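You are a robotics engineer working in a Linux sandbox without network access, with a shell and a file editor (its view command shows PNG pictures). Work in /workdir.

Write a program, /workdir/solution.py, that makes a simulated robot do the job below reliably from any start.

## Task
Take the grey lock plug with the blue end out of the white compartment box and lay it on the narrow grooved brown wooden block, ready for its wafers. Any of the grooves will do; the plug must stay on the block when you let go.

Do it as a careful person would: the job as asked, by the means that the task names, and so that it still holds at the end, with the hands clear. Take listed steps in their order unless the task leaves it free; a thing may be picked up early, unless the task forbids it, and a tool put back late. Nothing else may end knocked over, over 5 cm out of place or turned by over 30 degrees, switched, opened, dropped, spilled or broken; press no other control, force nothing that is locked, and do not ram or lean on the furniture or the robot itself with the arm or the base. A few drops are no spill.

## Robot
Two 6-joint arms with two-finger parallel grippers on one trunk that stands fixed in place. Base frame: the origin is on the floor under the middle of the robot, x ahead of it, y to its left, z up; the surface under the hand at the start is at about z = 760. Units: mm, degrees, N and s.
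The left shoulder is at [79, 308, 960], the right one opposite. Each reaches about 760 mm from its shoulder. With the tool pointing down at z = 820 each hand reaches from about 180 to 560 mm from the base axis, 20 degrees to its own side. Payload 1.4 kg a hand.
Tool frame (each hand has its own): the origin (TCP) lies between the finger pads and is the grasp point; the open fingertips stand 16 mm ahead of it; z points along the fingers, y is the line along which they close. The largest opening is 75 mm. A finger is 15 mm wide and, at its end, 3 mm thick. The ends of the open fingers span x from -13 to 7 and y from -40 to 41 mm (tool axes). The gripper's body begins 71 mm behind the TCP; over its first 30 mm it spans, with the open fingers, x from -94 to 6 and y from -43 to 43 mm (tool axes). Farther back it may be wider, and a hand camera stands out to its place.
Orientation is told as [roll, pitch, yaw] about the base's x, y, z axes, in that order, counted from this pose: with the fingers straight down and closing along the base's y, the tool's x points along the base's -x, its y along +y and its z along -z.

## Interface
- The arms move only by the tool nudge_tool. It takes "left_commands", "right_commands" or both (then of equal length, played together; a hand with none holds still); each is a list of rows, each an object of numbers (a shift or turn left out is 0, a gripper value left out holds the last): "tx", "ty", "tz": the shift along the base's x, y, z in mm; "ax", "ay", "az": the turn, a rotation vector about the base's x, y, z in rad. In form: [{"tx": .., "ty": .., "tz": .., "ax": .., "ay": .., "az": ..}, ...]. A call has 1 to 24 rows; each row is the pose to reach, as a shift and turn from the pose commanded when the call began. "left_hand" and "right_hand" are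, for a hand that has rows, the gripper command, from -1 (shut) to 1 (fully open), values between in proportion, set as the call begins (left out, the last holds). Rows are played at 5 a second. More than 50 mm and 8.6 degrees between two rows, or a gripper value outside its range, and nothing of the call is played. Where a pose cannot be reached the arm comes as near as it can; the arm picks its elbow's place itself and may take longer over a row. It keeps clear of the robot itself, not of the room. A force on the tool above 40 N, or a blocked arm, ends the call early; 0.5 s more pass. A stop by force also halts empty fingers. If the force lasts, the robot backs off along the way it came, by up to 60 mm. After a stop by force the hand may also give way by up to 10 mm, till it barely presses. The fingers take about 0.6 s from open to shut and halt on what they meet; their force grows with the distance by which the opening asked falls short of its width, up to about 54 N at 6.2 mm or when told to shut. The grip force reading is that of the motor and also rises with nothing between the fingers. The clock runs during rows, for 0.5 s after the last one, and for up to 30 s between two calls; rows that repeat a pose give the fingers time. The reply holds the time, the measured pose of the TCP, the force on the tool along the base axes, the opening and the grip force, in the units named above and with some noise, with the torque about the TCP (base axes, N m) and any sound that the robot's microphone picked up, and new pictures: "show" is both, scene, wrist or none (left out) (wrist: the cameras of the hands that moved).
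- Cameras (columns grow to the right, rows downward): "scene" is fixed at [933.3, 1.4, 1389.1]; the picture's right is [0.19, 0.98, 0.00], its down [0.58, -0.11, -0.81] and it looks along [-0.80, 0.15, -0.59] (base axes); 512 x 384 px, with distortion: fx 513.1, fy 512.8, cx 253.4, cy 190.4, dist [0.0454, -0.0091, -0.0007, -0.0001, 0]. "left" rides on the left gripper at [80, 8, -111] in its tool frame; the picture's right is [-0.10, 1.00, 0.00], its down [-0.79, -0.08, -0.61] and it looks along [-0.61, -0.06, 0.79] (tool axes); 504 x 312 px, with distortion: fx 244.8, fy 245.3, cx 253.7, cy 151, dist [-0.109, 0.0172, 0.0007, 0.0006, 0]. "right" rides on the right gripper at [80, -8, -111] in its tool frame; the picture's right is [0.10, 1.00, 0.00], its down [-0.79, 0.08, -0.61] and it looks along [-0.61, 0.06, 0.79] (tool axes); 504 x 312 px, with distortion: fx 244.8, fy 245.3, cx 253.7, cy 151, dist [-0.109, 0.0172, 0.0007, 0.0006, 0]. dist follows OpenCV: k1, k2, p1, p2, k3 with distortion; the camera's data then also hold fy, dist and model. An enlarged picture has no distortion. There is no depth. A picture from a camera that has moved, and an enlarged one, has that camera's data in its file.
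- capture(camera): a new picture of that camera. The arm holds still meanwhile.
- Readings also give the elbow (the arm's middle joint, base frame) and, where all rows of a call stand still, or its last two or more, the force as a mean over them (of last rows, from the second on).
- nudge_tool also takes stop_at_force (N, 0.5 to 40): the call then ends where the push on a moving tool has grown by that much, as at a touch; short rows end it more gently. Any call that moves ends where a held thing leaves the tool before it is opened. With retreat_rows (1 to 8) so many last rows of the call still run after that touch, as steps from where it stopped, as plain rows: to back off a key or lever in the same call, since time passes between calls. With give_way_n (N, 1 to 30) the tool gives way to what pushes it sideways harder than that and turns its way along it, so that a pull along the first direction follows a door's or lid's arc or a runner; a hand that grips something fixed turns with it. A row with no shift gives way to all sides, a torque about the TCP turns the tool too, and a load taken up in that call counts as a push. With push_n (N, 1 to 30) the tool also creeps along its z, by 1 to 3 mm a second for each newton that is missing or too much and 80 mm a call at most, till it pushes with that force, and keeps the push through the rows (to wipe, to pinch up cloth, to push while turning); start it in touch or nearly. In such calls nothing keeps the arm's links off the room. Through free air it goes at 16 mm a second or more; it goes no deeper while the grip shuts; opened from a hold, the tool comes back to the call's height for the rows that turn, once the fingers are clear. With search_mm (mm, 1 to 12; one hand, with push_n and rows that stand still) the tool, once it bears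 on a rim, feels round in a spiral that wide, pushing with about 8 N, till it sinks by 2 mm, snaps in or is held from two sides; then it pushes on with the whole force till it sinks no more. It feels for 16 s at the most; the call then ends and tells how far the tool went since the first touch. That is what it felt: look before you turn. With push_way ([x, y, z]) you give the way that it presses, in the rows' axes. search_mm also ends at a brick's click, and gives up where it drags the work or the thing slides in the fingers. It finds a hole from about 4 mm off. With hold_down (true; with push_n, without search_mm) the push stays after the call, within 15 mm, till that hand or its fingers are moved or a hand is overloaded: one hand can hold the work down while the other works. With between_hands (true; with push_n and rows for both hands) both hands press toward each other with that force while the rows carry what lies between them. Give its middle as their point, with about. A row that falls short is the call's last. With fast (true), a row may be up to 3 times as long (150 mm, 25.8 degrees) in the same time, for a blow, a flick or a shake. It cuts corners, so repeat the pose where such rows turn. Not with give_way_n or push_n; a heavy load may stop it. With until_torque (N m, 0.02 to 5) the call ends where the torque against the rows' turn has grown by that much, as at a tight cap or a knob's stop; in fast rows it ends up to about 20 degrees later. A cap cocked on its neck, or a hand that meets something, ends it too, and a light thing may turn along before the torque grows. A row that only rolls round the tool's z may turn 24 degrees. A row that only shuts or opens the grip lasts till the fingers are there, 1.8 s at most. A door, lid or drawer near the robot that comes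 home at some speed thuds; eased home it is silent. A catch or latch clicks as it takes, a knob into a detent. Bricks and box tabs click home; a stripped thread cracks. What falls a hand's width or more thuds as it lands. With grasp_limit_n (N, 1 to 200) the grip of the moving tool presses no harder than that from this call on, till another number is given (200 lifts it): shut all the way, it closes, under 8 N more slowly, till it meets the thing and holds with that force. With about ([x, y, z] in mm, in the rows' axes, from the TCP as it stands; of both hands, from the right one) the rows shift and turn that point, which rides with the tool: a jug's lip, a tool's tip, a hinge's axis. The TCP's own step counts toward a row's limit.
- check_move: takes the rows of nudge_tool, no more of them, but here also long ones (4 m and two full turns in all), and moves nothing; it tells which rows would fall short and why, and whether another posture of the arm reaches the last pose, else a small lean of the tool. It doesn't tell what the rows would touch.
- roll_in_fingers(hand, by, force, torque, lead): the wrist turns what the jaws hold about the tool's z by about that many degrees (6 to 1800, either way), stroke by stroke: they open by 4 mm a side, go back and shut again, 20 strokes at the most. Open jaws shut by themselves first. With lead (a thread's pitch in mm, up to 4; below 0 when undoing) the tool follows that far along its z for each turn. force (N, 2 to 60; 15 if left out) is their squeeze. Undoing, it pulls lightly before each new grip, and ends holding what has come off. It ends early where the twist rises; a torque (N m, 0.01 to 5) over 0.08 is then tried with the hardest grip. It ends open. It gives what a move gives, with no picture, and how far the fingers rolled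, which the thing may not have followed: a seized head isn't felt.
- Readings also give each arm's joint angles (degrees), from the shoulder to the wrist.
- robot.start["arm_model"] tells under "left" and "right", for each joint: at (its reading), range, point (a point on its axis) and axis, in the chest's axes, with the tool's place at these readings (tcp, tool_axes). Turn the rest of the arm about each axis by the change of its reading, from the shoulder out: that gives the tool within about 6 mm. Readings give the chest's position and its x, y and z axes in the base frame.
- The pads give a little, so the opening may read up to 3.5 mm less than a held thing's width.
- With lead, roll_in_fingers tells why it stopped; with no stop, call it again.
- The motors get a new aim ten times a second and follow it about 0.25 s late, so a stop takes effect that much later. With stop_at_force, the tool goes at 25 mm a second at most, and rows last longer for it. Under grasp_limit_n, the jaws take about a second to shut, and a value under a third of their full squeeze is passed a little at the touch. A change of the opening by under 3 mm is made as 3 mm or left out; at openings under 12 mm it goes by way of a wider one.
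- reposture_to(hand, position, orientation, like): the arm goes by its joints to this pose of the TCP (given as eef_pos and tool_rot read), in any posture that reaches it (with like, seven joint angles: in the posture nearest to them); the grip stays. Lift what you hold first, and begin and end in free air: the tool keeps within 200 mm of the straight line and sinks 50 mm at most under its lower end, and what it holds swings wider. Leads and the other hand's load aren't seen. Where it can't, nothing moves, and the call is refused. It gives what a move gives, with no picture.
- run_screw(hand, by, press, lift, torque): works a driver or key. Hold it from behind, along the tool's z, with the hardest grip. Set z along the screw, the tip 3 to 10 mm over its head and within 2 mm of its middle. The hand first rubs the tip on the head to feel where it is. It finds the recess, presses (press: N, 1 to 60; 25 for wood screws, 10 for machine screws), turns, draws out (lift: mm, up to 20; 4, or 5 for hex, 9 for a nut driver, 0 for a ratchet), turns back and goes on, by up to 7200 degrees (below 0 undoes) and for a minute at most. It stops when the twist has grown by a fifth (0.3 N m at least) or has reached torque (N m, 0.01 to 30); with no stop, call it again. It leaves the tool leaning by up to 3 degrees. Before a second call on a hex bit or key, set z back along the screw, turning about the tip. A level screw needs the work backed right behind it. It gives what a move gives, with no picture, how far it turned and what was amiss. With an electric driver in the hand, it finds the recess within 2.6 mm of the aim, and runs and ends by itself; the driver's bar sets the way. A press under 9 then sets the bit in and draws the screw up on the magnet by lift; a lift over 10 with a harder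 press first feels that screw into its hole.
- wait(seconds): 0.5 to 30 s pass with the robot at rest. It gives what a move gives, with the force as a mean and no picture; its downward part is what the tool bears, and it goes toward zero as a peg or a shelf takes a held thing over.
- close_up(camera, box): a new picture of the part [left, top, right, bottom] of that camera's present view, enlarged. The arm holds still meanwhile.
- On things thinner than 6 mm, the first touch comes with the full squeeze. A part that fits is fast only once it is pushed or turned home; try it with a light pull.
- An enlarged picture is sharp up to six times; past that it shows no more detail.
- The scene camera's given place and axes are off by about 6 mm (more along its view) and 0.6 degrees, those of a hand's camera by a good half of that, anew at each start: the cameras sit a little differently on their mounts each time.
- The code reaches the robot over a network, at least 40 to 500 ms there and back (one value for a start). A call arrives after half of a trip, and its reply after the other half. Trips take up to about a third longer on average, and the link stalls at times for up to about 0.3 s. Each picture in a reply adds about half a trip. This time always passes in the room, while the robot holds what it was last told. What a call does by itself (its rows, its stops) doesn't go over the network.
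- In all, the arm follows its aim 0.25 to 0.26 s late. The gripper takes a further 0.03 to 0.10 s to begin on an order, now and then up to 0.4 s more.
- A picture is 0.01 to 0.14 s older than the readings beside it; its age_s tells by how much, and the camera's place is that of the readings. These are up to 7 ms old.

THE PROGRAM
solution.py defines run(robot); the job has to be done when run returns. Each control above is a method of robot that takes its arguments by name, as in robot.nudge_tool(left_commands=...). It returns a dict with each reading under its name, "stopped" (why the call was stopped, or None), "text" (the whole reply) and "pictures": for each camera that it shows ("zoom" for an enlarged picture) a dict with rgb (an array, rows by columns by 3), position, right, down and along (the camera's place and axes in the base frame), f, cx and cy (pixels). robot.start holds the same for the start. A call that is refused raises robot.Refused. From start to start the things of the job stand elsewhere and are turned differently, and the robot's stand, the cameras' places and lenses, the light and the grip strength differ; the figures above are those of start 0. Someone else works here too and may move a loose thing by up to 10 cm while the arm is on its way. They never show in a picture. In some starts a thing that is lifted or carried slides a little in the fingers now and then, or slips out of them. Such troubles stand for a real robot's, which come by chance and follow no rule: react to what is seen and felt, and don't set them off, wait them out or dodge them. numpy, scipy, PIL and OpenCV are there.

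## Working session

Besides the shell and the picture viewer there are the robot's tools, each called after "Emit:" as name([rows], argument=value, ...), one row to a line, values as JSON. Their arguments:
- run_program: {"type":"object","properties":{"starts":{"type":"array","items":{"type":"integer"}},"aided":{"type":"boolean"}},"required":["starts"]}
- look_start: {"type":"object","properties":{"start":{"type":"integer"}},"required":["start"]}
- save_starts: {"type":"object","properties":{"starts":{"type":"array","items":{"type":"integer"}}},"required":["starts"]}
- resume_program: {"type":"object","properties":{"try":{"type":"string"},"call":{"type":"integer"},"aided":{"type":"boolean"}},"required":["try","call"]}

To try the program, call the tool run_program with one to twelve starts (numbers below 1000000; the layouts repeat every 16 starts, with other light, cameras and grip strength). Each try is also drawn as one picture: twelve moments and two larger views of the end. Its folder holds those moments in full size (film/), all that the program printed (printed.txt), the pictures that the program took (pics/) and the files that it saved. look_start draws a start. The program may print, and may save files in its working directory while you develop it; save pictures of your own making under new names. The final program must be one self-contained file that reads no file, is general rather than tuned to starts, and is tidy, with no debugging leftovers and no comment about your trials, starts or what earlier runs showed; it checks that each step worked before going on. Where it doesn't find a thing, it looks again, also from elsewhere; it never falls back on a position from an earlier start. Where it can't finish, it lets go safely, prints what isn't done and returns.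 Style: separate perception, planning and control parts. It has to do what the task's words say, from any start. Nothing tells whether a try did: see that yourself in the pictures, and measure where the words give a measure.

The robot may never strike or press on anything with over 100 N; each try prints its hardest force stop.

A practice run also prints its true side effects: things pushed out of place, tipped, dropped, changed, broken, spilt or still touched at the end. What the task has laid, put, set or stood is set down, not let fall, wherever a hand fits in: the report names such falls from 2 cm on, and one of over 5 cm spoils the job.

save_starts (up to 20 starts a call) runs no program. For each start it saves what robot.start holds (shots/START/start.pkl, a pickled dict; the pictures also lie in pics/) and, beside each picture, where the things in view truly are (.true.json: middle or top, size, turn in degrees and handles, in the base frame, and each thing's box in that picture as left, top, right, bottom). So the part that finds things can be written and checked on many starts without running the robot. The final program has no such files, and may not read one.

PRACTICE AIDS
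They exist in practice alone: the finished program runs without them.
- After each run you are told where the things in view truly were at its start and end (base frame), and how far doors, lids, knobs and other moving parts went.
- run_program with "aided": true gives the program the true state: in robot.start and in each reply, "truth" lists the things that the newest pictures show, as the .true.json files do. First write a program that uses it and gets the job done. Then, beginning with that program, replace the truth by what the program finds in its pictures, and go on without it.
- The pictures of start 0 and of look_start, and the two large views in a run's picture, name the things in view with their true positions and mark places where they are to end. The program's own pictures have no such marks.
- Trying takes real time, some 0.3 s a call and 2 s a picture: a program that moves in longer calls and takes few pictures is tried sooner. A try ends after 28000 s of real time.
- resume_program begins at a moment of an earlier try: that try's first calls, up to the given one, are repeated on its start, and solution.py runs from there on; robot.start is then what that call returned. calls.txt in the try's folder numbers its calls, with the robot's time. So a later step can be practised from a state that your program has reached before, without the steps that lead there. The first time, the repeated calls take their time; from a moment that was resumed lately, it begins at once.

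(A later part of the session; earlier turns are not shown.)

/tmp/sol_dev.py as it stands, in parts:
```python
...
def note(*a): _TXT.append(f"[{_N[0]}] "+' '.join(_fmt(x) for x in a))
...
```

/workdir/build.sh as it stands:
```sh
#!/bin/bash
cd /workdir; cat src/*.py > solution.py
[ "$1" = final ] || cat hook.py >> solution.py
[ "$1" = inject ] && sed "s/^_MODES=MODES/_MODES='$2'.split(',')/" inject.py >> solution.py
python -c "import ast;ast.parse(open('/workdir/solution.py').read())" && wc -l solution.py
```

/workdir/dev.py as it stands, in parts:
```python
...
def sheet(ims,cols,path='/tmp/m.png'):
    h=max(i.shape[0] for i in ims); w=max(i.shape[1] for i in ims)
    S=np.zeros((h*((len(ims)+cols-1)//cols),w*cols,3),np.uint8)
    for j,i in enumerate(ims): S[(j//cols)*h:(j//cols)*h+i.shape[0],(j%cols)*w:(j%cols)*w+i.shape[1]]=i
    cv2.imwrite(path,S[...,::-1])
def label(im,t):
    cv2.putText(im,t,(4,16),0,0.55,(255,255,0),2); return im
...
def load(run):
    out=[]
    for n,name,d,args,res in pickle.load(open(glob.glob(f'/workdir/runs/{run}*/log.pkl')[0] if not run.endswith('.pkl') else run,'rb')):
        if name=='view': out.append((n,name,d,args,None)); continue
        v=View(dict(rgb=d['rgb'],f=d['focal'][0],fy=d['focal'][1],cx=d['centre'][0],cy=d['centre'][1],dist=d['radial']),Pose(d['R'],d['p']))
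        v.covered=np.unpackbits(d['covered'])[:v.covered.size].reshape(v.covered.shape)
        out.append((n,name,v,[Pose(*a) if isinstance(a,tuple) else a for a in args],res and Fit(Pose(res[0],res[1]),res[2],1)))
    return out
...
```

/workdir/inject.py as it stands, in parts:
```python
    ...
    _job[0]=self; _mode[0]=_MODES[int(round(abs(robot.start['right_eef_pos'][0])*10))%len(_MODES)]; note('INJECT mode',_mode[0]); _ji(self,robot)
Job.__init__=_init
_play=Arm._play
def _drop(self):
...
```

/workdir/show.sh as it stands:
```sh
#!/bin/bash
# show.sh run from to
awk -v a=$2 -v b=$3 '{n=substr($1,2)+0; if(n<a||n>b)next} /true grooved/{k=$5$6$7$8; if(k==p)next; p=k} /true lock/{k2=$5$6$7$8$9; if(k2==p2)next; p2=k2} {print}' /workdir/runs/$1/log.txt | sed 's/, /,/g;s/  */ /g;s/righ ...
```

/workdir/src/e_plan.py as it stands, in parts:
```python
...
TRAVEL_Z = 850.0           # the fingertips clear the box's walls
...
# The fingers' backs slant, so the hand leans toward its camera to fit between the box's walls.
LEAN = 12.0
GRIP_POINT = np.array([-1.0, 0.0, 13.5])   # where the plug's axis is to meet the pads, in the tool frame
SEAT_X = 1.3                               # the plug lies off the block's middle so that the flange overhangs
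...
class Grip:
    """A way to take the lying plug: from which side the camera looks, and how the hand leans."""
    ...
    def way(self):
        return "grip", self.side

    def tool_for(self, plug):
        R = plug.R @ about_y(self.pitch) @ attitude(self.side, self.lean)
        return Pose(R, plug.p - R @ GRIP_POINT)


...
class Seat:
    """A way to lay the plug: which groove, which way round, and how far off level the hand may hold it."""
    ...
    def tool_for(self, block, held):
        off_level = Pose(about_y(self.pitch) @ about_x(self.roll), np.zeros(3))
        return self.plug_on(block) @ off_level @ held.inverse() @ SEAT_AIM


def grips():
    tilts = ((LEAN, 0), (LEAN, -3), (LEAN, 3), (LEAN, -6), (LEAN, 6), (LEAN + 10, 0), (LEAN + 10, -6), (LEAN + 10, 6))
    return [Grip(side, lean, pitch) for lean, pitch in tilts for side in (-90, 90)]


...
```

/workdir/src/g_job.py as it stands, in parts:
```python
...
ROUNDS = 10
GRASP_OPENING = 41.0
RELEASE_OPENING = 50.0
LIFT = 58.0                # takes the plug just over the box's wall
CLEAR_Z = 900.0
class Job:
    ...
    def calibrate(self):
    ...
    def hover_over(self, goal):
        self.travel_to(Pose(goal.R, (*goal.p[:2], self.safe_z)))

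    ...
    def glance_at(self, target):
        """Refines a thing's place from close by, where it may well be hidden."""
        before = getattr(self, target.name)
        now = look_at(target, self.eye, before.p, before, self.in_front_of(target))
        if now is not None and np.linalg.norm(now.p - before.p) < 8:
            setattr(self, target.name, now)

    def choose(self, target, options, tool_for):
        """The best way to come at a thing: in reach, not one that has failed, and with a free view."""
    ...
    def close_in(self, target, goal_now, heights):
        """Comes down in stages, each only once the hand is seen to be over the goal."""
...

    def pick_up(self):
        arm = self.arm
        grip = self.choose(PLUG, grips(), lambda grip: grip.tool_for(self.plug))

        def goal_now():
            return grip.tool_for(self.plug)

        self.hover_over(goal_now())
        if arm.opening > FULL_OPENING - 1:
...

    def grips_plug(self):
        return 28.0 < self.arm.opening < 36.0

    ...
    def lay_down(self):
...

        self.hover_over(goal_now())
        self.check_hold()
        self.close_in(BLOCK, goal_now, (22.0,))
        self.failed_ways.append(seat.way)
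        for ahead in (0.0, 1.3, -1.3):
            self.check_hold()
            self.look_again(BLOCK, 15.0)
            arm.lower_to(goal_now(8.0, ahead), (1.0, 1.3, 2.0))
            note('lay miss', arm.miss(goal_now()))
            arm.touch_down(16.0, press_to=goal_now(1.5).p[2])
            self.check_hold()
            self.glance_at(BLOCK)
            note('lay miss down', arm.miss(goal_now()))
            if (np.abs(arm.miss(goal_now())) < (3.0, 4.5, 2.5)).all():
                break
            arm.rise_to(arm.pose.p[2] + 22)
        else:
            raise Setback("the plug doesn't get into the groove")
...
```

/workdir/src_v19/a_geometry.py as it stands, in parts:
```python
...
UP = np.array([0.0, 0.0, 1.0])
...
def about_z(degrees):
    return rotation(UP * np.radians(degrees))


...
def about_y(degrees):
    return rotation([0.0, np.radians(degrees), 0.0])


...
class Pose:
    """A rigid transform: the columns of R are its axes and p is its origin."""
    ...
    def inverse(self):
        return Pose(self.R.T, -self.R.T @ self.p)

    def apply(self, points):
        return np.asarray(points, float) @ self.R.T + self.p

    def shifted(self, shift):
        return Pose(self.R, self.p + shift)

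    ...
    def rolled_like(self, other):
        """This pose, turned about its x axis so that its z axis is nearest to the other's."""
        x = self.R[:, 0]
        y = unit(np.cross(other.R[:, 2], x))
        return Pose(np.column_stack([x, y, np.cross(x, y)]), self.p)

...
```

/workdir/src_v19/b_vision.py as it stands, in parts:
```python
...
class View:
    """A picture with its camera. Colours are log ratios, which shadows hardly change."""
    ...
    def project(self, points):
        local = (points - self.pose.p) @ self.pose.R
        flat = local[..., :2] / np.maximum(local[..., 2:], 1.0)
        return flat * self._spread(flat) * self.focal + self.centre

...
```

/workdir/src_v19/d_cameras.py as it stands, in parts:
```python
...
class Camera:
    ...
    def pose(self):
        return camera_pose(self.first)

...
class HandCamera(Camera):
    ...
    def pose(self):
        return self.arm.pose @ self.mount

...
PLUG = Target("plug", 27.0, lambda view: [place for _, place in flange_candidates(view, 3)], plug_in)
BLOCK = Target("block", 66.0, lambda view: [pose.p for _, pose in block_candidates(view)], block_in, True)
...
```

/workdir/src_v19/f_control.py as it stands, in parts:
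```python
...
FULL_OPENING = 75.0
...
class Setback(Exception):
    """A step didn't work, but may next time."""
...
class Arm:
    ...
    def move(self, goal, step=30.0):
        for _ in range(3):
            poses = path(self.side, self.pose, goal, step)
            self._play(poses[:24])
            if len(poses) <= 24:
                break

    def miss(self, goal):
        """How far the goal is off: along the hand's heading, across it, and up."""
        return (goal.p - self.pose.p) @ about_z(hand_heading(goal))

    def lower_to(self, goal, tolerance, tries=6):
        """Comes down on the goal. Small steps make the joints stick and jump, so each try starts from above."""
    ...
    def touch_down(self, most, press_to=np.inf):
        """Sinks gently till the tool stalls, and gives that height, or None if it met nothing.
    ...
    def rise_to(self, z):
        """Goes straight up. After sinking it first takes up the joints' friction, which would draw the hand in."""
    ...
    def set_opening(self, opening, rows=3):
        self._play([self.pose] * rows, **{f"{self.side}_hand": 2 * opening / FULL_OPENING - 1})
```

```bash
cd /workdir && ./show.sh 019_start37 12 24; python - <<'EOF'
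import json,glob
for t in json.load(open(glob.glob('/workdir/shots/0/*/*scene.true.json')[0] if glob.glob('/workdir/shots/0/*/*scene.true.json') else glob.glob('/workdir/shots/0/*scene.true.json')[0])):
    if isinstance(t,dict) and t.get('name') in('lock plug','sorter','grooved block'): print(t)
EOF
python - <<'EOF'
from dev import *
L=[l for l in load('021_start20') if l[0]in(34,37) and l[1]=='view']
n,name,d,a,_=L[-1]
tool=Pose(a[0],a[1])@Pose(a[2],a[3]); v=View(d,tool)
P=[l for l in load('021_start20') if l[1]=='plug' and l[4] and l[0]>=37][0][4].pose
print(n,P.p)
# rectify at floor and wall top in plug frame
ims=[]
Lv=Pose(P.R@about_y(2.6),P.p)
for h in (-7,39):
    g=np.stack(np.broadcast_arrays(np.arange(-60,60,.2),np.arange(60,-60,-.2)[:,None],float(h)),-1)
    uv=v.project(Lv.apply(g)).astype(np.float32)
    im=cv2.remap((255*(v.rgb/255)**.7).astype(np.uint8),uv,None,cv2.INTER_CUBIC)
    for k in range(0,601,50): cv2.line(im,(k,0),(k,600),(0,255,0) if k==300 else (90,90,200),1); cv2.line(im,(0,k),(600,k),(0,255,0) if k==300 else (90,90,200),1)
    ims.append(label(im,str(h)))
sheet(ims,2)
EOF
```

```text
[12] plug fit 0.77 1.00 [418.4,20.9,771.7] [0.5,-7.1,42.4]
[13] plug fit 0.74 1.00 [418.2,20.8,771.9] [-0.4,-4.7,41.1]
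[14] mv r n=2 d=[5.3,13.6,0.0] -> [414.4,22.7,852.1] [4.3,-12.0,-49.7] F[-5.6,-6.0,0.4] o=40.9 g=0.0 
[15] plug fit 0.77 1.00 [418.0,21.6,771.6] [-0.6,-6.7,41.8]
[16] chk every row is in reach
[17] mv r n=3 d=[-0.4,0.6,-22.7] -> [413.0,22.3,822.3] [5.9,-12.7,-49.9] F[8.3,6.7,-1.0] o=40.9 g=0.0 
[18] plug fit 0.75 1.00 [417.0,21.4,773.0] [-0.5,-7.0,42.2]
[19] chk every row is in reach
[20] mv r n=2 d=[0.1,1.0,-13.6] -> [413.6,23.2,809.6] [7.5,-12.7,-50.0] F[3.0,2.8,-0.5] o=40.9 g=0.1 
[21] plug fit 0.76 1.00 [416.4,20.9,772.9] [-0.5,-6.7,42.2]
[22] mv r n=5 d=[-1.3,-0.2,-20.6] -> [416.2,25.2,799.6] [8.4,-12.5,-49.5] F[-6.4,-5.8,1.7] o=40.9 g=0.1 
[22] first miss [-0.5,-4.2,-13.8]
[23] mv r n=6 d=[-3.5,-2.4,-10.8] -> [411.7,23.0,789.5] [7.0,-12.3,-49.0] F[1.0,0.0,1.8] o=40.9 g=0.1 
[24] mv r n=3 d=[0.0,0.0,-7.0] -> [412.1,23.1,785.2] [7.0,-12.3,-49.0] F[-3.1,-2.2,4.5] o=40.9 g=0.5 
37 [409.78679121  17.62393962 771.70829054]
```

View /tmp/m.png

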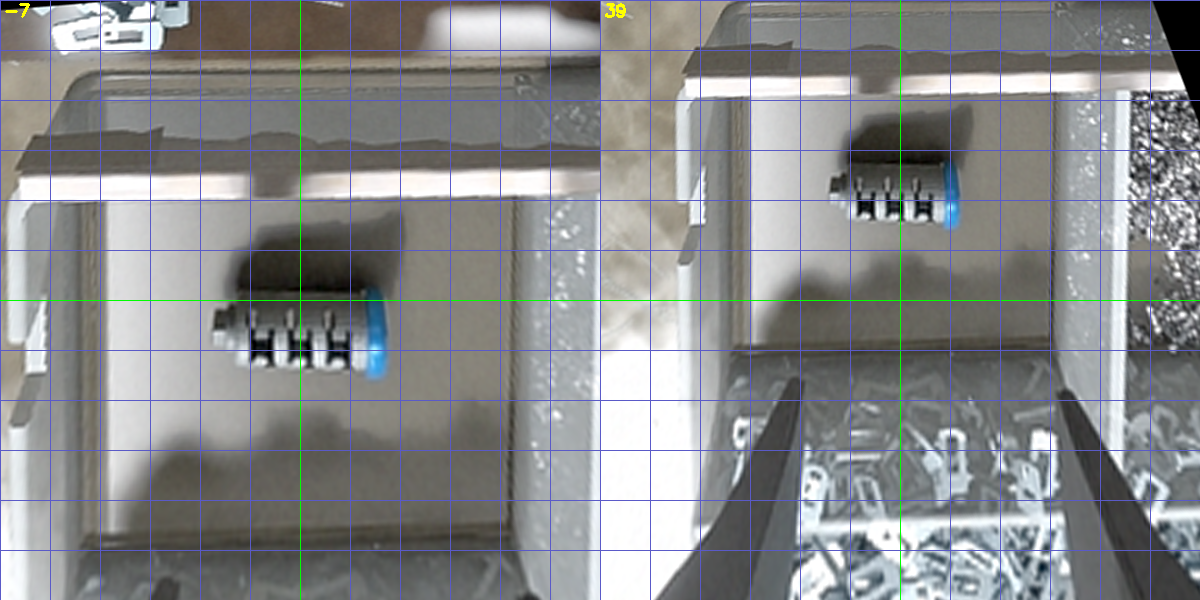

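```bash
cd /workdir && for d in runs/0*; do f=$d/log.txt; [ -f $f ] || f=$d/printed.txt; [ -f $f ] || continue; python - $f <<'EOF'
import sys,re,numpy as np
T=open(sys.argv[1]).read()
B=[(m.group(1),np.array(eval(m.group(2)))) for m in re.finditer(r'\[(\d+)\] +true grooved block (\[[^\]]+\])',T)]
for (n,a),(k,b) in zip(B,B[1:]):
    if np.linalg.norm(a-b)>8: print(sys.argv[1],n,a,k,b)
EOF
done; ls runs/006_start17; head -c 600 runs/006_start17/printed.txt
```

```text
runs/016_start30/log.txt 260 [ 189. -129.  771.] 269 [ 181. -127.  771.]
calls.txt
film
film.png
log.pkl
pics
printed.txt
solution.py
3.5 err [-0.3 -0.6  0.3] [0.5 0.1 0.2] [-1.3, -2.4, -0.2] None [-18.0, -3.1, 0.0, 112.1, 71.1, 90.1, -18.0] []
lock plug [450.0, 48.0, 770.0] -135.0
grooved block [380.0, -40.0, 769.0] 110.0
6.4 err [ -4.  -10.8   8. ] [-0.3  0.  -3.1] [-0.5, -1.7, 1.7] None [41.2, 68.5, 0.0, 17.9, 81.8, 90.0, -0.7] ["right hand out of reach, approached as far as the arm can: row 10 (row 10: the arm can't take that pose from this posture; short by 12.0 mm and 2.0 degrees)"]
8.8 err [-5.  -0.3 -1.9] [-0.2  0.2  0.2] [-8.7, -7.8, -1.1] None [42.1, 66.0, 0.0, 34.3, 68.0, 89.4, -3.0] []
9.6 err [0.3 2.4 1.3] [ 0.4
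```

```bash
cd /workdir && python - <<'EOF'
p='src/e_plan.py'; s=open(p).read()
s=s.replace('''        return "grip", self.side
''','''        return "grip", self.side, self.lean
''')
s=s.replace("""    tilts = ((LEAN, 0), (LEAN, -3), (LEAN, 3), (LEAN, -6), (LEAN, 6), (LEAN + 10, 0), (LEAN + 10, -6), (LEAN + 10, 6))
    return [Grip(side, lean, pitch) for lean, pitch in tilts for side in (-90, 90)]
""","""    return [Grip(side, lean, pitch) for lean in LEANS for pitch in (0, -3, 3, -6, 6) for side in (-90, 90)]
""")
s=s.replace("LEAN = 12.0\n","LEANS = (12.0, 24.0, 2.0)\n")
open(p,'w').write(s)
p='src/g_job.py'; s=open(p).read()
s=s.replace("""GRASP_OPENING = 41.0
RELEASE_OPENING = 50.0
""","""PASSING_OPENING = 47.0     # clears the plug's ends on the way down
GRASP_OPENING = 41.0       # clears the box's walls at the bottom
RELEASE_OPENING = 50.0
""")
a=s.index("    def pick_up(self):"); b=s.index("    def grips_plug(self):")
s=s[:a]+'''    def straddle_plug(self, grip):
        """Brings the open fingers down past the plug's ends, till they rest on what it lies on."""
        arm = self.arm

        def goal_now(height=0.0):
            return grip.tool_for(self.plug).shifted(UP * height)

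        self.hover_over(goal_now())
        if arm.opening > FULL_OPENING - 1:
            self.eye.calibrate()
        arm.set_opening(PASSING_OPENING)
        self.close_in(PLUG, goal_now, (45.0, 22.0))
        self.glance_at(PLUG)
        self.failed_ways.append(grip.way)
        arm.lower_to(goal_now(22.0), (3.0, 2.5, 5.0), 4)
        arm.move(goal_now(4.0), 5.0)
        note('first miss', arm.miss(goal_now()))
        arm.lower_to(goal_now(4.0), (2.0, 2.5, 3.5), 4)
        arm.set_opening(GRASP_OPENING, 2)
        touch = arm.touch_down(12.0)
        if touch is None:
            arm.lower_to(goal_now(), (2.0, 2.0, 2.0), 4)
        elif touch > goal_now(5.0).p[2]:
            raise Setback("something is in the way of the fingers")
        else:
            note('touch error', touch - goal_now().p[2])
            self.plug = self.plug.shifted(UP * (touch - goal_now().p[2]))
        note('grasp miss', arm.miss(goal_now()))

    def pick_up(self):
        arm = self.arm
        self.straddle_plug(self.choose(PLUG, grips(), lambda grip: grip.tool_for(self.plug)))
        self.taken_at = arm.pose
        arm.set_opening(0.0, 5)
        if not self.grips_plug():
            arm.set_opening(GRASP_OPENING)
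            raise Setback("the fingers missed the plug")
        self.failed_ways.pop()
        held = arm.pose.inverse() @ self.plug
        along = np.array([0.0, np.sign(held.R[1, 0]), 0.0])
        self.held = Pose(np.column_stack([along] * 3), held.p * (1, 0, 1)).rolled_like(held)
        note('held', self.held)
        self.safe_z = min(arm.pose.p[2] + LIFT, TRAVEL_Z)
        arm.rise_to(self.safe_z)

'''+s[b:]
s=s.replace("""            arm.lower_to(goal_now(8.0, ahead), (1.0, 1.3, 2.0))
            note('lay miss', arm.miss(goal_now()))
""","""            arm.lower_to(goal_now(8.0, ahead), (2.0, 2.0, 3.0))
            self.glance_at(BLOCK)
            arm.lower_to(goal_now(8.0, ahead), (1.0, 1.3, 2.0))
            note('lay miss', arm.miss(goal_now()))
""")
open(p,'w').write(s)
p='inject.py'; s=open(p).read()
s=s.replace("Job.__init__=_init\n","""    if _mode[0] in('moved','movedboth'):
        rng=np.random.default_rng(int(abs(robot.start['right_eef_pos'][1])*10))
        for name in ('block','plug')[:1+(_mode[0]=='movedboth')]:
            a=rng.uniform(0,360); P=getattr(self,name)
            if P is not None:
                q=P.p+about_z(a)@(rng.uniform(40,100),0,0); q[0]=np.clip(q[0],230,430); q[1]=min(q[1],50)
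                setattr(self,name,Pose(about_z(rng.uniform(-25,25))@P.R,q)); note('INJECT',name,q-P.p)
Job.__init__=_init
""")
open(p,'w').write(s)
EOF
./build.sh inject low,top,movedboth; grep -n "LEAN" src/*.py
```

```text
1313 solution.py
src/e_plan.py:13:LEANS = (12.0, 24.0, 2.0)
src/e_plan.py:91:    return [Grip(side, lean, pitch) for lean in LEANS for pitch in (0, -3, 3, -6, 6) for side in (-90, 90)]
```

Emit:
run_program(starts=[18,20,24,29,30,37], aided=true)

```text
start 18: the program ran to its end; ended at 104 s after 93 calls; force stops 0; side effects: none; picture: runs/023_start18/film.png
truly, at the start (base frame, mm): lock plug middle [415.0, 12.0, 770.0], turned -135.0 degrees; grooved block middle [356.0, -123.0, 769.0], turned 52.0 degrees; key ring middle [348.0, -239.0, 781.0], turned to 17.8 degrees (shut -150.0, open 150.0); second key middle [372.0, -241.0, 779.0], turned to 1.8 degrees (shut -150.0, open 150.0); key pair middle [314.0, -228.0, 785.0], turned 156.0 degrees; key ring middle [341.0, -282.0, 788.0], turned to -6.8 degrees (shut -150.0, open 150.0); second key middle [317.0, -283.0, 794.0], turned to 47.5 degrees (shut -150.0, open 150.0); second key middle [327.0, -265.0, 784.0], turned to 19.4 degrees (shut -150.0, open 150.0); second key middle [390.0, -254.0, 775.0], turned to 39.9 degrees (shut -150.0, open 150.0); key pair middle [362.0, -311.0, 794.0], turned -53.0 degrees; second key middle [357.0, -222.0, 769.0], turned to 24.1 degrees (shut -150.0, open 150.0); key pair middle [349.0, -257.0, 777.0], turned 67.0 degrees; key ring middle [383.0, -275.0, 776.0], turned to -6.4 degrees (shut -150.0, open 150.0); key pair middle [329.0, -286.0, 789.0], turned 24.0 degrees; second key middle [349.0, -214.0, 763.0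], turned to 32.5 degrees (shut -150.0, open 150.0); key pair middle [390.0, -269.0, 768.0], turned -38.0 degrees
truly, at the end (base frame, mm): lock plug middle [359.0, -121.0, 778.0], turned -128.0 degrees; grooved block middle [357.0, -123.0, 769.0], turned 52.0 degrees; key pair middle [326.0, -161.0, 764.0], turned 131.0 degrees; key ring middle [342.0, -192.0, 764.0], turned to -39.6 degrees (shut -150.0, open 150.0); second key middle [288.0, -188.0, 769.0], turned to 51.1 degrees (shut -150.0, open 150.0); key pair middle [278.0, -183.0, 779.0], turned 83.0 degrees; key middle [297.0, -192.0, 763.0], turned -38.0 degrees; second key middle [349.0, -214.0, 763.0], turned to 32.5 degrees (shut -150.0, open 150.0); key pair middle [314.0, -228.0, 785.0], turned 156.0 degrees; second key middle [357.0, -222.0, 769.0], turned to 24.1 degrees (shut -150.0, open 150.0); key ring middle [348.0, -239.0, 781.0], turned to 17.8 degrees (shut -150.0, open 150.0); second key middle [372.0, -241.0, 779.0], turned to 1.8 degrees (shut -150.0, open 150.0); key ring middle [267.0, -190.0, 769.0], turned to -28.9 degrees (shut -150.0, open 150.0); key ring middle [368.0, -242.0, 769.0], turned to -35.6 degrees (shut -150.0, open 150.0); key ring middle [266.0, -214.0, 774.0], turned to -40.8 degrees (shut -150.0, open 150.0); key pair middle [231.0, -192.0, 769.0], turned -168.0 degrees
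truly, parts that move: key ring turns from -150 (shut) to 150 (open) degrees: 17.8 at the start, 17.8 to 17.8 on the way, 17.8 at the end; second key turns from -150 (shut) to 150 (open) degrees: 1.8 at the start, 1.8 to 1.8 on the way, 1.8 at the end; key ring turns from -150 (shut) to 150 (open) degrees: -6.8 at the start, -6.8 to -6.8 on the way, -6.8 at the end; second key turns from -150 (shut) to 150 (open) degrees: 47.5 at the start, 47.5 to 47.5 on the way, 47.5 at the end; second key turns from -150 (shut) to 150 (open) degrees: 19.4 at the start, 19.4 to 19.4 on the way, 19.4 at the end; second key turns from -150 (shut) to 150 (open) degrees: 39.9 at the start, 39.9 to 39.9 on the way, 39.9 at the end; second key turns from -150 (shut) to 150 (open) degrees: 24.1 at the start, 24.1 to 24.1 on the way, 24.1 at the end; key ring turns from -150 (shut) to 150 (open) degrees: -6.4 at the start, -6.4 to -6.4 on the way, -6.4 at the end

start 20: the program ran to its end; ended at 79 s after 82 calls; force stops 0; side effects: none; picture: runs/023_start20/film.png
truly, at the start (base frame, mm): lock plug middle [415.0, 12.0, 770.0], turned -135.0 degrees; grooved block middle [275.0, -52.0, 769.0], turned 29.0 degrees; high-window wafer middle [322.0, 61.0, 761.0], turned 22.0 degrees; high-window wafer middle [346.0, 60.0, 762.0], turned 0.0 degrees; high-window wafer middle [320.0, 52.0, 761.0], turned -142.0 degrees; high-window wafer middle [350.0, 53.0, 763.0], turned 16.0 degrees; high-window wafer middle [345.0, 46.0, 763.0], turned 0.0 degrees; high-window wafer middle [320.0, 39.0, 763.0], turned -85.0 degrees; high-window wafer middle [331.0, 47.0, 761.0], turned 180.0 degrees; high-window wafer middle [331.0, 39.0, 763.0], turned 20.0 degrees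; high-window wafer middle [312.0, 42.0, 761.0], turned -141.0 degrees; high-window wafer middle [345.0, 37.0, 764.0], turned 103.0 degrees; high-window wafer middle [329.0, 34.0, 763.0], turned -9.0 degrees; high-window wafer middle [317.0, 33.0, 763.0], turned -29.0 degrees; high-window wafer middle [336.0, 29.0, 765.0], turned 43.0 degrees; high-window wafer middle [352.0, 27.0, 763.0], turned -136.0 degrees
truly, at the end (base frame, mm): lock plug middle [274.0, -51.0, 778.0], turned 28.0 degrees; grooved block middle [275.0, -50.0, 769.0], turned 28.0 degrees; key middle [234.0, -98.0, 763.0], turned 65.0 degrees; high-window wafer middle [325.0, 17.0, 763.0], turned 36.0 degrees; high-window wafer middle [327.0, 21.0, 762.0], turned 71.0 degrees; high-window wafer middle [317.0, 33.0, 763.0], turned -29.0 degrees; high-window wafer middle [336.0, 22.0, 762.0], turned 83.0 degrees; high-window wafer middle [328.0, 27.0, 761.0], turned -4.0 degrees; high-window wafer middle [336.0, 29.0, 765.0], turned 43.0 degrees; high-window wafer middle [322.0, 34.0, 762.0], turned 4.0 degrees; high-window wafer middle [329.0, 34.0, 763.0], turned -9.0 degrees; high-window wafer middle [346.0, 20.0, 762.0], turned 60.0 degrees; high-window wafer middle [320.0, 39.0, 763.0], turned -85.0 degrees; high-window wafer middle [312.0, 42.0, 761.0], turned -141.0 degrees; high-window wafer middle [341.0, 29.0, 762.0], turned -107.0 degrees; high-window wafer middle [331.0, 39.0, 763.0], turned 20.0 degrees
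truly, parts that move: second key turns from -150 (shut) to 150 (open) degrees: 51.1 at the start, 51.1 to 51.1 on the way, 51.1 at the end; key ring turns from -150 (shut) to 150 (open) degrees: -28.9 at the start, -28.9 to -28.9 on the way, -28.9 at the end; key ring turns from -150 (shut) to 150 (open) degrees: -39.6 at the start, -39.6 to -39.6 on the way, -39.6 at the end; key ring turns from -150 (shut) to 150 (open) degrees: -40.8 at the start, -40.8 to -40.8 on the way, -40.8 at the end; key ring turns from -150 (shut) to 150 (open) degrees: 17.8 at the start, 17.8 to 17.8 on the way, 17.8 at the end; second key turns from -150 (shut) to 150 (open) degrees: 24.1 at the start, 24.1 to 24.1 on the way, 24.1 at the end; second key turns from -150 (shut) to 150 (open) degrees: 32.5 at the start, 32.5 to 32.5 on the way, 32.5 at the end

start 24: the program ran to its end; ended at 88 s after 78 calls; force stops 0; side effects: none; picture: runs/023_start24/film.png
truly, at the start (base frame, mm): lock plug middle [450.0, 48.0, 770.0], turned -135.0 degrees; grooved block middle [412.0, -97.0, 769.0], turned -154.0 degrees; key pair middle [313.0, -147.0, 779.0], turned 83.0 degrees; second key middle [323.0, -152.0, 769.0], turned to 51.1 degrees (shut -150.0, open 150.0); key ring middle [302.0, -155.0, 769.0], turned to -28.9 degrees (shut -150.0, open 150.0); key ring middle [301.0, -179.0, 774.0], turned to -40.8 degrees (shut -150.0, open 150.0); key pair middle [267.0, -156.0, 769.0], turned -168.0 degrees; key pair middle [349.0, -192.0, 785.0], turned 157.0 degrees; key middle [333.0, -157.0, 763.0], turned -38.0 degrees; second key middle [285.0, -196.0, 771.0], turned to 9.0 degrees (shut -150.0, open 150.0); key middle [273.0, -165.0, 763.0],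 turned 166.0 degrees; key pair middle [361.0, -126.0, 764.0], turned 131.0 degrees; key ring middle [384.0, -203.0, 781.0], turned to 17.8 degrees (shut -150.0, open 150.0); second key middle [352.0, -248.0, 794.0], turned to 47.5 degrees (shut -150.0, open 150.0); key middle [318.0, -216.0, 767.0], turned -108.0 degrees; second key middle [362.0, -229.0, 784.0], turned to 19.4 degrees (shut -150.0, open 150.0)
truly, at the end (base frame, mm): lock plug middle [414.0, -98.0, 778.0], turned -154.0 degrees; grooved block middle [413.0, -98.0, 769.0], turned -154.0 degrees; key pair middle [361.0, -126.0, 764.0], turned 131.0 degrees; key ring middle [378.0, -156.0, 764.0], turned to -39.6 degrees (shut -150.0, open 150.0); second key middle [393.0, -187.0, 769.0], turned to 24.1 degrees (shut -150.0, open 150.0); second key middle [384.0, -178.0, 763.0], turned to 32.5 degrees (shut -150.0, open 150.0); key ring middle [384.0, -203.0, 781.0], turned to 17.8 degrees (shut -150.0, open 150.0); second key middle [407.0, -205.0, 779.0], turned to 1.8 degrees (shut -150.0, open 150.0); key pair middle [349.0, -192.0, 785.0], turned 157.0 degrees; second key middle [323.0, -152.0, 769.0], turned to 51.1 degrees (shut -150.0, open 150.0); key pair middle [313.0, -147.0, 779.0], turned 83.0 degrees; key middle [333.0, -157.0, 763.0], turned -38.0 degrees; key ring middle [403.0, -207.0, 769.0], turned to -35.6 degrees (shut -150.0, open 150.0); second key middle [425.0, -218.0, 775.0], turned to 39.9 degrees (shut -150.0, open 150.0); second key middle [440.0, -210.0, 763.0], turned to -2.8 degrees (shut -150.0, open 150.0); key ring middle [302.0, -155.0, 769.0], turned to -28.9 degrees (shut -150.0, open 150.0)
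truly, parts that move: second key turns from -150 (shut) to 150 (open) degrees: 51.1 at the start, 51.1 to 51.1 on the way, 51.1 at the end; key ring turns from -150 (shut) to 150 (open) degrees: -28.9 at the start, -28.9 to -28.9 on the way, -28.9 at the end; key ring turns from -150 (shut) to 150 (open) degrees: -40.8 at the start, -40.8 to -40.8 on the way, -40.8 at the end; second key turns from -150 (shut) to 150 (open) degrees: 9 at the start, 9 to 9 on the way, 9 at the end; key ring turns from -150 (shut) to 150 (open) degrees: 17.8 at the start, 17.8 to 17.8 on the way, 17.8 at the end; second key turns from -150 (shut) to 150 (open) degrees: 47.5 at the start, 47.5 to 47.5 on the way, 47.5 at the end; second key turns from -150 (shut) to 150 (open) degrees: 19.4 at the start, 19.4 to 19.4 on the way, 19.4 at the end; key ring turns from -150 (shut) to 150 (open) degrees: -39.6 at the start, -39.6 to -39.6 on the way, -39.6 at the end

start 29: the program ran to its end; ended at 89 s after 85 calls; force stops 0; side effects: none; picture: runs/023_start29/film.png
truly, at the start (base frame, mm): lock plug middle [450.0, 48.0, 770.0], turned -135.0 degrees; grooved block middle [305.0, 23.0, 770.0], turned -177.0 degrees; key pair middle [313.0, -147.0, 779.0], turned 83.0 degrees; second key middle [323.0, -152.0, 769.0], turned to 51.1 degrees (shut -150.0, open 150.0); key ring middle [302.0, -155.0, 769.0], turned to -28.9 degrees (shut -150.0, open 150.0); key ring middle [301.0, -179.0, 774.0], turned to -40.8 degrees (shut -150.0, open 150.0); key pair middle [267.0, -156.0, 769.0], turned -168.0 degrees; key pair middle [349.0, -192.0, 785.0], turned 157.0 degrees; high-window wafer middle [358.0, 96.0, 761.0], turned 22.0 degrees; key middle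 [333.0, -157.0, 763.0], turned -38.0 degrees; high-window wafer middle [381.0, 96.0, 762.0], turned 0.0 degrees; high-window wafer middle [356.0, 87.0, 761.0], turned -142.0 degrees; key pair middle [361.0, -126.0, 764.0], turned 131.0 degrees; high-window wafer middle [385.0, 89.0, 763.0], turned 16.0 degrees; key middle [273.0, -165.0, 763.0], turned 166.0 degrees; key middle [269.0, -63.0, 763.0], turned 65.0 degrees
truly, at the end (base frame, mm): lock plug middle [303.0, 22.0, 779.0], turned 1.0 degrees; grooved block middle [305.0, 22.0, 770.0], turned -177.0 degrees; high-window wafer middle [361.0, 53.0, 763.0], turned 36.0 degrees; high-window wafer middle [352.0, 69.0, 763.0], turned -29.0 degrees; high-window wafer middle [363.0, 56.0, 762.0], turned 71.0 degrees; high-window wafer middle [358.0, 69.0, 762.0], turned 4.0 degrees; high-window wafer middle [347.0, 78.0, 761.0], turned -141.0 degrees; high-window wafer middle [363.0, 62.0, 761.0], turned -4.0 degrees; high-window wafer middle [356.0, 75.0, 763.0], turned -85.0 degrees; high-window wafer middle [364.0, 69.0, 763.0], turned -9.0 degrees; high-window wafer middle [371.0, 58.0, 762.0], turned 83.0 degrees; high-window wafer middle [371.0, 64.0, 765.0], turned 43.0 degrees; high-window wafer middle [366.0, 74.0, 763.0], turned 20.0 degrees; high-window wafer middle [382.0, 56.0, 762.0], turned 60.0 degrees; high-window wafer middle [376.0, 65.0, 762.0], turned -107.0 degrees; high-window wafer middle [356.0, 87.0, 761.0], turned -142.0 degrees
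truly, parts that move: second key turns from -150 (shut) to 150 (open) degrees: 51.1 at the start, 51.1 to 51.1 on the way, 51.1 at the end; key ring turns from -150 (shut) to 150 (open) degrees: -28.9 at the start, -28.9 to -28.9 on the way, -28.9 at the end; key ring turns from -150 (shut) to 150 (open) degrees: -40.8 at the start, -40.8 to -40.8 on the way, -40.8 at the end; second key turns from -150 (shut) to 150 (open) degrees: 51.1 at the start, 51.1 to 51.1 on the way, 51.1 at the end; second key turns from -150 (shut) to 150 (open) degrees: 9 at the start, 9 to 9 on the way, 9 at the end; key ring turns from -150 (shut) to 150 (open) degrees: 17.8 at the start, 17.8 to 17.8 on the way, 17.8 at the end; key ring turns from -150 (shut) to 150 (open) degrees: -39.6 at the start, -39.6 to -39.6 on the way, -39.6 at the end

start 30: the program ran to its end; ended at 107 s after 89 calls; force stops 0; side effects: none; picture: runs/023_start30/film.png
truly, at the start (base frame, mm): lock plug middle [450.0, -23.0, 770.0], turned -135.0 degrees; grooved block middle [202.0, -106.0, 771.0], turned -32.0 degrees; high-window wafer middle [358.0, 25.0, 761.0], turned 22.0 degrees; high-window wafer middle [356.0, 16.0, 761.0], turned -142.0 degrees; high-window wafer middle [347.0, 7.0, 761.0], turned -141.0 degrees; high-window wafer middle [381.0, 25.0, 762.0], turned 0.0 degrees; high-window wafer middle [356.0, 4.0, 763.0], turned -85.0 degrees; high-window wafer middle [366.0, 11.0, 761.0], turned 180.0 degrees; high-window wafer middle [366.0, 4.0, 763.0], turned 20.0 degrees; high-window wafer middle [352.0, -2.0, 763.0], turned -29.0 degrees; high-window wafer middle [380.0, 2.0, 764.0], turned 103.0 degrees; high-window wafer middle [371.0, -7.0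, 765.0], turned 43.0 degrees; high-window wafer middle [361.0, -18.0, 763.0], turned 36.0 degrees; high-window wafer middle [382.0, -15.0, 762.0], turned 60.0 degrees; key pair middle [313.0, -218.0, 779.0], turned 83.0 degrees; key pair middle [266.0, -227.0, 769.0], turned -168.0 degrees
truly, at the end (base frame, mm): lock plug middle [219.0, -81.0, 780.0], turned -33.0 degrees; grooved block middle [202.0, -106.0, 771.0], turned -32.0 degrees; key middle [269.0, -133.0, 763.0], turned 65.0 degrees; key middle [206.0, -176.0, 763.0], turned 15.0 degrees; key pair middle [266.0, -227.0, 769.0], turned -168.0 degrees; high-window wafer middle [352.0, -2.0, 763.0], turned -29.0 degrees; high-window wafer middle [361.0, -18.0, 763.0], turned 36.0 degrees; high-window wafer middle [347.0, 7.0, 761.0], turned -141.0 degrees; key ring middle [302.0, -226.0, 769.0], turned to -28.9 degrees (shut -150.0, open 150.0); high-window wafer middle [356.0, 4.0, 763.0], turned -85.0 degrees; key pair middle [313.0, -218.0, 779.0], turned 83.0 degrees; high-window wafer middle [371.0, -7.0, 765.0], turned 43.0 degrees; key middle [273.0, -236.0, 763.0], turned 166.0 degrees; second key middle [323.0, -223.0, 769.0], turned to 51.1 degrees (shut -150.0, open 150.0); high-window wafer middle [366.0, 4.0, 763.0], turned 20.0 degrees; high-window wafer middle [356.0, 16.0, 761.0], turned -142.0 degrees
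truly, parts that move: key ring turns from -150 (shut) to 150 (open) degrees: -28.9 at the start, -28.9 to -28.9 on the way, -28.9 at the end; key ring turns from -150 (shut) to 150 (open) degrees: -40.8 at the start, -40.8 to -40.8 on the way, -40.8 at the end; second key turns from -150 (shut) to 150 (open) degrees: 51.1 at the start, 51.1 to 51.1 on the way, 51.1 at the end; second key turns from -150 (shut) to 150 (open) degrees: 9 at the start, 9 to 9 on the way, 9 at the end; second key turns from -150 (shut) to 150 (open) degrees: 0.5 at the start, 0.5 to 0.5 on the way, 0.5 at the end; key ring turns from -150 (shut) to 150 (open) degrees: -28.9 at the start, -28.9 to -28.9 on the way, -28.9 at the end; second key turns from -150 (shut) to 150 (open) degrees: 51.1 at the start, 51.1 to 51.1 on the way, 51.1 at the end

start 37: the program ran to its end; ended at 71 s after 76 calls; force stops 0; side effects: none; picture: runs/023_start37/film.png
truly, at the start (base frame, mm): lock plug middle [415.0, 12.0, 770.0], turned -135.0 degrees; grooved block middle [267.0, -54.0, 769.0], turned 47.0 degrees; key pair middle [278.0, -183.0, 779.0], turned 83.0 degrees; second key middle [288.0, -188.0, 769.0], turned to 51.1 degrees (shut -150.0, open 150.0); key pair middle [314.0, -228.0, 785.0], turned 157.0 degrees; key pair middle [326.0, -161.0, 764.0], turned 131.0 degrees; key ring middle [267.0, -190.0, 769.0], turned to -28.9 degrees (shut -150.0, open 150.0); key middle [297.0, -192.0, 763.0], turned -38.0 degrees; key ring middle [266.0, -214.0, 774.0], turned to -40.8 degrees (shut -150.0, open 150.0); key pair middle [231.0, -192.0, 769.0], turned -168.0 degrees; key ring middle [342.0, -192.0, 764.0], turned to -39.6 degrees (shut -150.0, open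 150.0); key ring middle [348.0, -238.0, 781.0], turned to 17.8 degrees (shut -150.0, open 150.0); key middle [234.0, -98.0, 763.0], turned 65.0 degrees; second key middle [357.0, -222.0, 769.0], turned to 24.1 degrees (shut -150.0, open 150.0); second key middle [349.0, -214.0, 763.0], turned to 32.5 degrees (shut -150.0, open 150.0); key middle [238.0, -201.0, 763.0], turned 166.0 degrees
truly, at the end (base frame, mm): lock plug middle [268.0, -52.0, 778.0], turned -133.0 degrees; grooved block middle [267.0, -54.0, 769.0], turned 47.0 degrees; key middle [234.0, -98.0, 763.0], turned 65.0 degrees; high-window wafer middle [325.0, 17.0, 763.0], turned 36.0 degrees; high-window wafer middle [327.0, 21.0, 762.0], turned 71.0 degrees; high-window wafer middle [317.0, 33.0, 763.0], turned -29.0 degrees; high-window wafer middle [336.0, 23.0, 762.0], turned 83.0 degrees; high-window wafer middle [328.0, 27.0, 761.0], turned -4.0 degrees; high-window wafer middle [322.0, 34.0, 762.0], turned 4.0 degrees; high-window wafer middle [336.0, 29.0, 765.0], turned 43.0 degrees; high-window wafer middle [329.0, 34.0, 763.0], turned -9.0 degrees; high-window wafer middle [320.0, 39.0, 763.0], turned -85.0 degrees; high-window wafer middle [312.0, 42.0, 761.0], turned -141.0 degrees; high-window wafer middle [346.0, 20.0, 762.0], turned 60.0 degrees; high-window wafer middle [331.0, 39.0, 763.0], turned 20.0 degrees; high-window wafer middle [341.0, 29.0, 762.0], turned -107.0 degrees
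truly, parts that move: second key turns from -150 (shut) to 150 (open) degrees: 51.1 at the start, 51.1 to 51.1 on the way, 51.1 at the end; key ring turns from -150 (shut) to 150 (open) degrees: -28.9 at the start, -28.9 to -28.9 on the way, -28.9 at the end; key ring turns from -150 (shut) to 150 (open) degrees: -40.8 at the start, -40.8 to -40.8 on the way, -40.8 at the end; key ring turns from -150 (shut) to 150 (open) degrees: -39.6 at the start, -39.6 to -39.6 on the way, -39.6 at the end; key ring turns from -150 (shut) to 150 (open) degrees: 17.8 at the start, 17.8 to 17.8 on the way, 17.8 at the end; second key turns from -150 (shut) to 150 (open) degrees: 24.1 at the start, 24.1 to 24.1 on the way, 24.1 at the end; second key turns from -150 (shut) to 150 (open) degrees: 32.5 at the start, 32.5 to 32.5 on the way, 32.5 at the end; second key turns from -150 (shut) to 150 (open) degrees: 51.1 at the start, 51.1 to 51.1 on the way, 51.1 at the end
```

```bash
cd /workdir && cat > s2.sh <<'EOF'
#!/bin/bash
for d in /workdir/runs/$1_start*; do echo "== $(basename $d)"; grep -E "INJECT (mode|block|plug)|SETBACK|grip |touch error|first miss|grasp miss|seat |lay miss down|Error" $d/log.txt | sed 's/Seat(groove=//;s/flipped=//;s/pitch=//;s/roll=//;s/Grip(side=//;s/lean=//;s/, /,/g' | cut -c1-70 | tr '\n' '|' | cut -c1-${2:-800}; echo; done
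EOF
chmod +x s2.sh; ./s2.sh 023; ./show.sh 023_start24 15 32 | grep -v true
```

```text
== 023_start18
[0] INJECT mode low|[9] grip  -90,12.0,0)|[23] first miss [0.1,-0.2,-5.0]|[26] touch error -0.02|[26] grasp miss [-0.1,0.3,-0.5]|[30] SETBACK injected slip|[34] grip  -90,12.0,0)|[47] first miss [0.5,0.2,-2.0]|[51] touch error -1.00|[51] grasp miss [0.7,0.2,-1.2]|[56] seat  0.0,False,0,0)|[73] lay miss down [1.8,-0.5,-3.2]|[87] lay miss down [-0.4,-2.0,0.7]|

== 023_start20
[0] INJECT mode low|[8] grip  -90,12.0,0)|[22] first miss [0.4,-2.1,-6.1]|[25] touch error 0.03|[25] grasp miss [-0.1,-1.3,-0.5]|[29] SETBACK injected slip|[38] grip  -90,12.0,0)|[48] first miss [0.6,0.0,-4.5]|[52] touch error -1.06|[52] grasp miss [0.3,0.3,-0.4]|[57] seat  0.0,True,0,0)|[76] lay miss down [-0.4,-0.4,0.2]|

== 023_start24
[0] INJECT mode low|[7] grip  -90,12.0,0)|[21] first miss [0.2,-1.2,-7.4]|[25] touch error -1.54|[25] grasp miss [-0.0,-0.1,-0.3]|[29] SETBACK injected slip|[34] grip  -90,12.0,0)|[46] first miss [1.9,0.4,-4.3]|[50] touch error -0.38|[50] grasp miss [2.1,0.3,-0.5]|[55] seat  0.0,False,0,0)|[72] lay miss down [0.4,1.2,-0.2]|

== 023_start29
[0] INJECT mode low|[7] grip  -90,12.0,0)|[23] first miss [0.4,-0.5,-6.5]|[27] touch error 0.08|[27] grasp miss [0.0,-1.0,-0.7]|[31] SETBACK injected slip|[39] grip  -90,12.0,0)|[50] first miss [-0.2,-1.6,-9.0]|[54] touch error 0.90|[54] grasp miss [-0.0,1.9,-0.3]|[59] seat  0.0,True,0,0)|[79] lay miss down [-0.8,-0.4,1.3]|

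== 023_start30
[0] INJECT mode top|[8] grip  -90,12.0,0)|[23] first miss [0.5,0.3,-2.6]|[27] touch error -0.83|[27] grasp miss [-0.3,1.3,-0.8]|[31] SETBACK injected slip|[35] grip  -90,12.0,0)|[46] first miss [-0.1,0.3,-5.0]|[49] touch error -0.22|[49] grasp miss [0.3,0.1,-0.5]|[54] seat  0.0,False,0,0)|[60] SETBACK the block is out of reach|[66] seat  -30.0,False,0,8)|[83] lay miss down [1.0,0.6,-0.6]|

== 023_start37
[0] INJECT mode top|[8] grip  -90,12.0,0)|[24] first miss [-0.2,1.5,-1.3]|[27] touch error -0.28|[27] grasp miss [-0.2,-0.7,-0.4]|[31] SETBACK injected slip|[35] grip  -90,12.0,0)|[45] first miss [1.1,0.1,-4.7]|[49] touch error -0.46|[49] grasp miss [1.0,0.2,-0.7]|[54] seat  0.0,False,0,0)|[70] lay miss down [0.3,-2.4,0.4]|

[15] mv r n=2 d=[1.7,3.3,-13.4] -> [442.7,57.3,829.3] [6.2,-13.0,-39.8] F[7.8,7.0,-0.4] o=47.0 g=0.0 
[16] plug fit 0.74 1.00 [448.1,57.0,772.0] [-0.8,-5.6,51.5]
[17] chk every row is in reach
[18] mv r n=3 d=[1.6,0.7,-21.6] -> [445.8,59.8,821.7] [7.2,-12.8,-39.6] F[0.0,-1.2,0.3] o=47.0 g=0.1 
[19] plug fit 0.72 1.00 [448.8,55.6,771.4] [0.4,-2.9,49.6]
[20] mv r n=6 d=[-0.4,-2.8,-14.9] -> [446.3,59.0,806.7] [3.2,-11.8,-40.4] F[0.5,1.1,0.8] o=47.0 g=0.1 
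[21] mv r n=5 d=[-0.8,-1.5,-18.3] -> [446.2,58.5,791.8] [3.1,-11.5,-40.8] F[0.7,1.3,2.4] o=47.0 g=0.1 
[21] first miss [0.2,-1.2,-7.4]
[22] mv r n=2 d=[0.0,0.0,0.0] {'': 0.09333333333333327} -> [445.2,57.6,789.5] [2.8,-11.4,-41.0] F[-3.9,-3.3,1.3] o=41.0 g=0.1 
[23] mv r n=3 d=[0.0,0.0,-7.0] -> [445.9,57.6,783.7] [2.9,-11.4,-41.1] F[0.1,0.1,1.3] o=41.0 g=0.1 
[24] mv r n=3 d=[0.0,0.0,-7.0] -> [445.7,57.6,782.9] [2.9,-11.4,-41.1] F[-5.2,-4.9,4.2] o=41.0 g=0.2 
[25] mv r n=1 d=[0.0,0.0,7.4] -> [445.6,57.5,783.2] [2.8,-11.4,-41.1] F[-6.7,-6.6,1.5] o=41.0 g=0.1 
[25] touch error -1.54
[25] grasp miss [-0.0,-0.1,-0.3]
[26] mv r n=5 d=[0.0,0.0,0.0] {'': -1.0} -> [445.6,57.9,783.4] [2.8,-11.4,-41.3] F[-0.5,-0.3,2.4] o=32.0 g=59.0 
[26] held [-1.2,-0.0,14.0] [-168.2,0.0,90.0]
[27] mv r n=3 d=[5.0,4.9,32.1] -> [446.7,58.5,797.8] [2.9,-11.4,-41.2] F[10.2,9.2,-1.3] o=32.0 g=58.7 
[27] INJECT drop low [446.7,58.5,797.8] [177.1,11.4,138.8]
[28] mv r n=2 d=[0.0,0.0,0.0] {'': -0.013333333333333308} -> [447.9,59.5,800.6] [3.4,-11.5,-41.3] F[2.7,4.2,-1.2] o=37.2 g=0.1 
[29] mv r n=4 d=[0.0,0.0,0.0] {'': -1} -> [447.5,59.2,799.9] [3.4,-11.5,-41.3] F[4.7,5.2,-0.8] o=0.0 g=44.3 
[29] SETBACK injected slip
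[30] mv r n=3 d=[0.0,0.0,0.0] {'': 0.09333333333333327} -> [447.2,58.9,799.6] [3.3,-11.5,-41.3] F[2.6,2.2,-1.5] o=41.0 g=0.0 
[31] mv r n=6 d=[0.0,0.0,50.4] -> [450.5,61.3,862.8] [4.8,-11.6,-41.6] F[-7.9,-7.2,-1.5] o=41.0 g=0.1 
[32] plug fit 0.76 1.00 [450.7,55.8,771.0] [-0.8,-5.0,50.8]
```

```bash
cd /workdir && ./build.sh inject movedboth
```

```text
1313 solution.py
```

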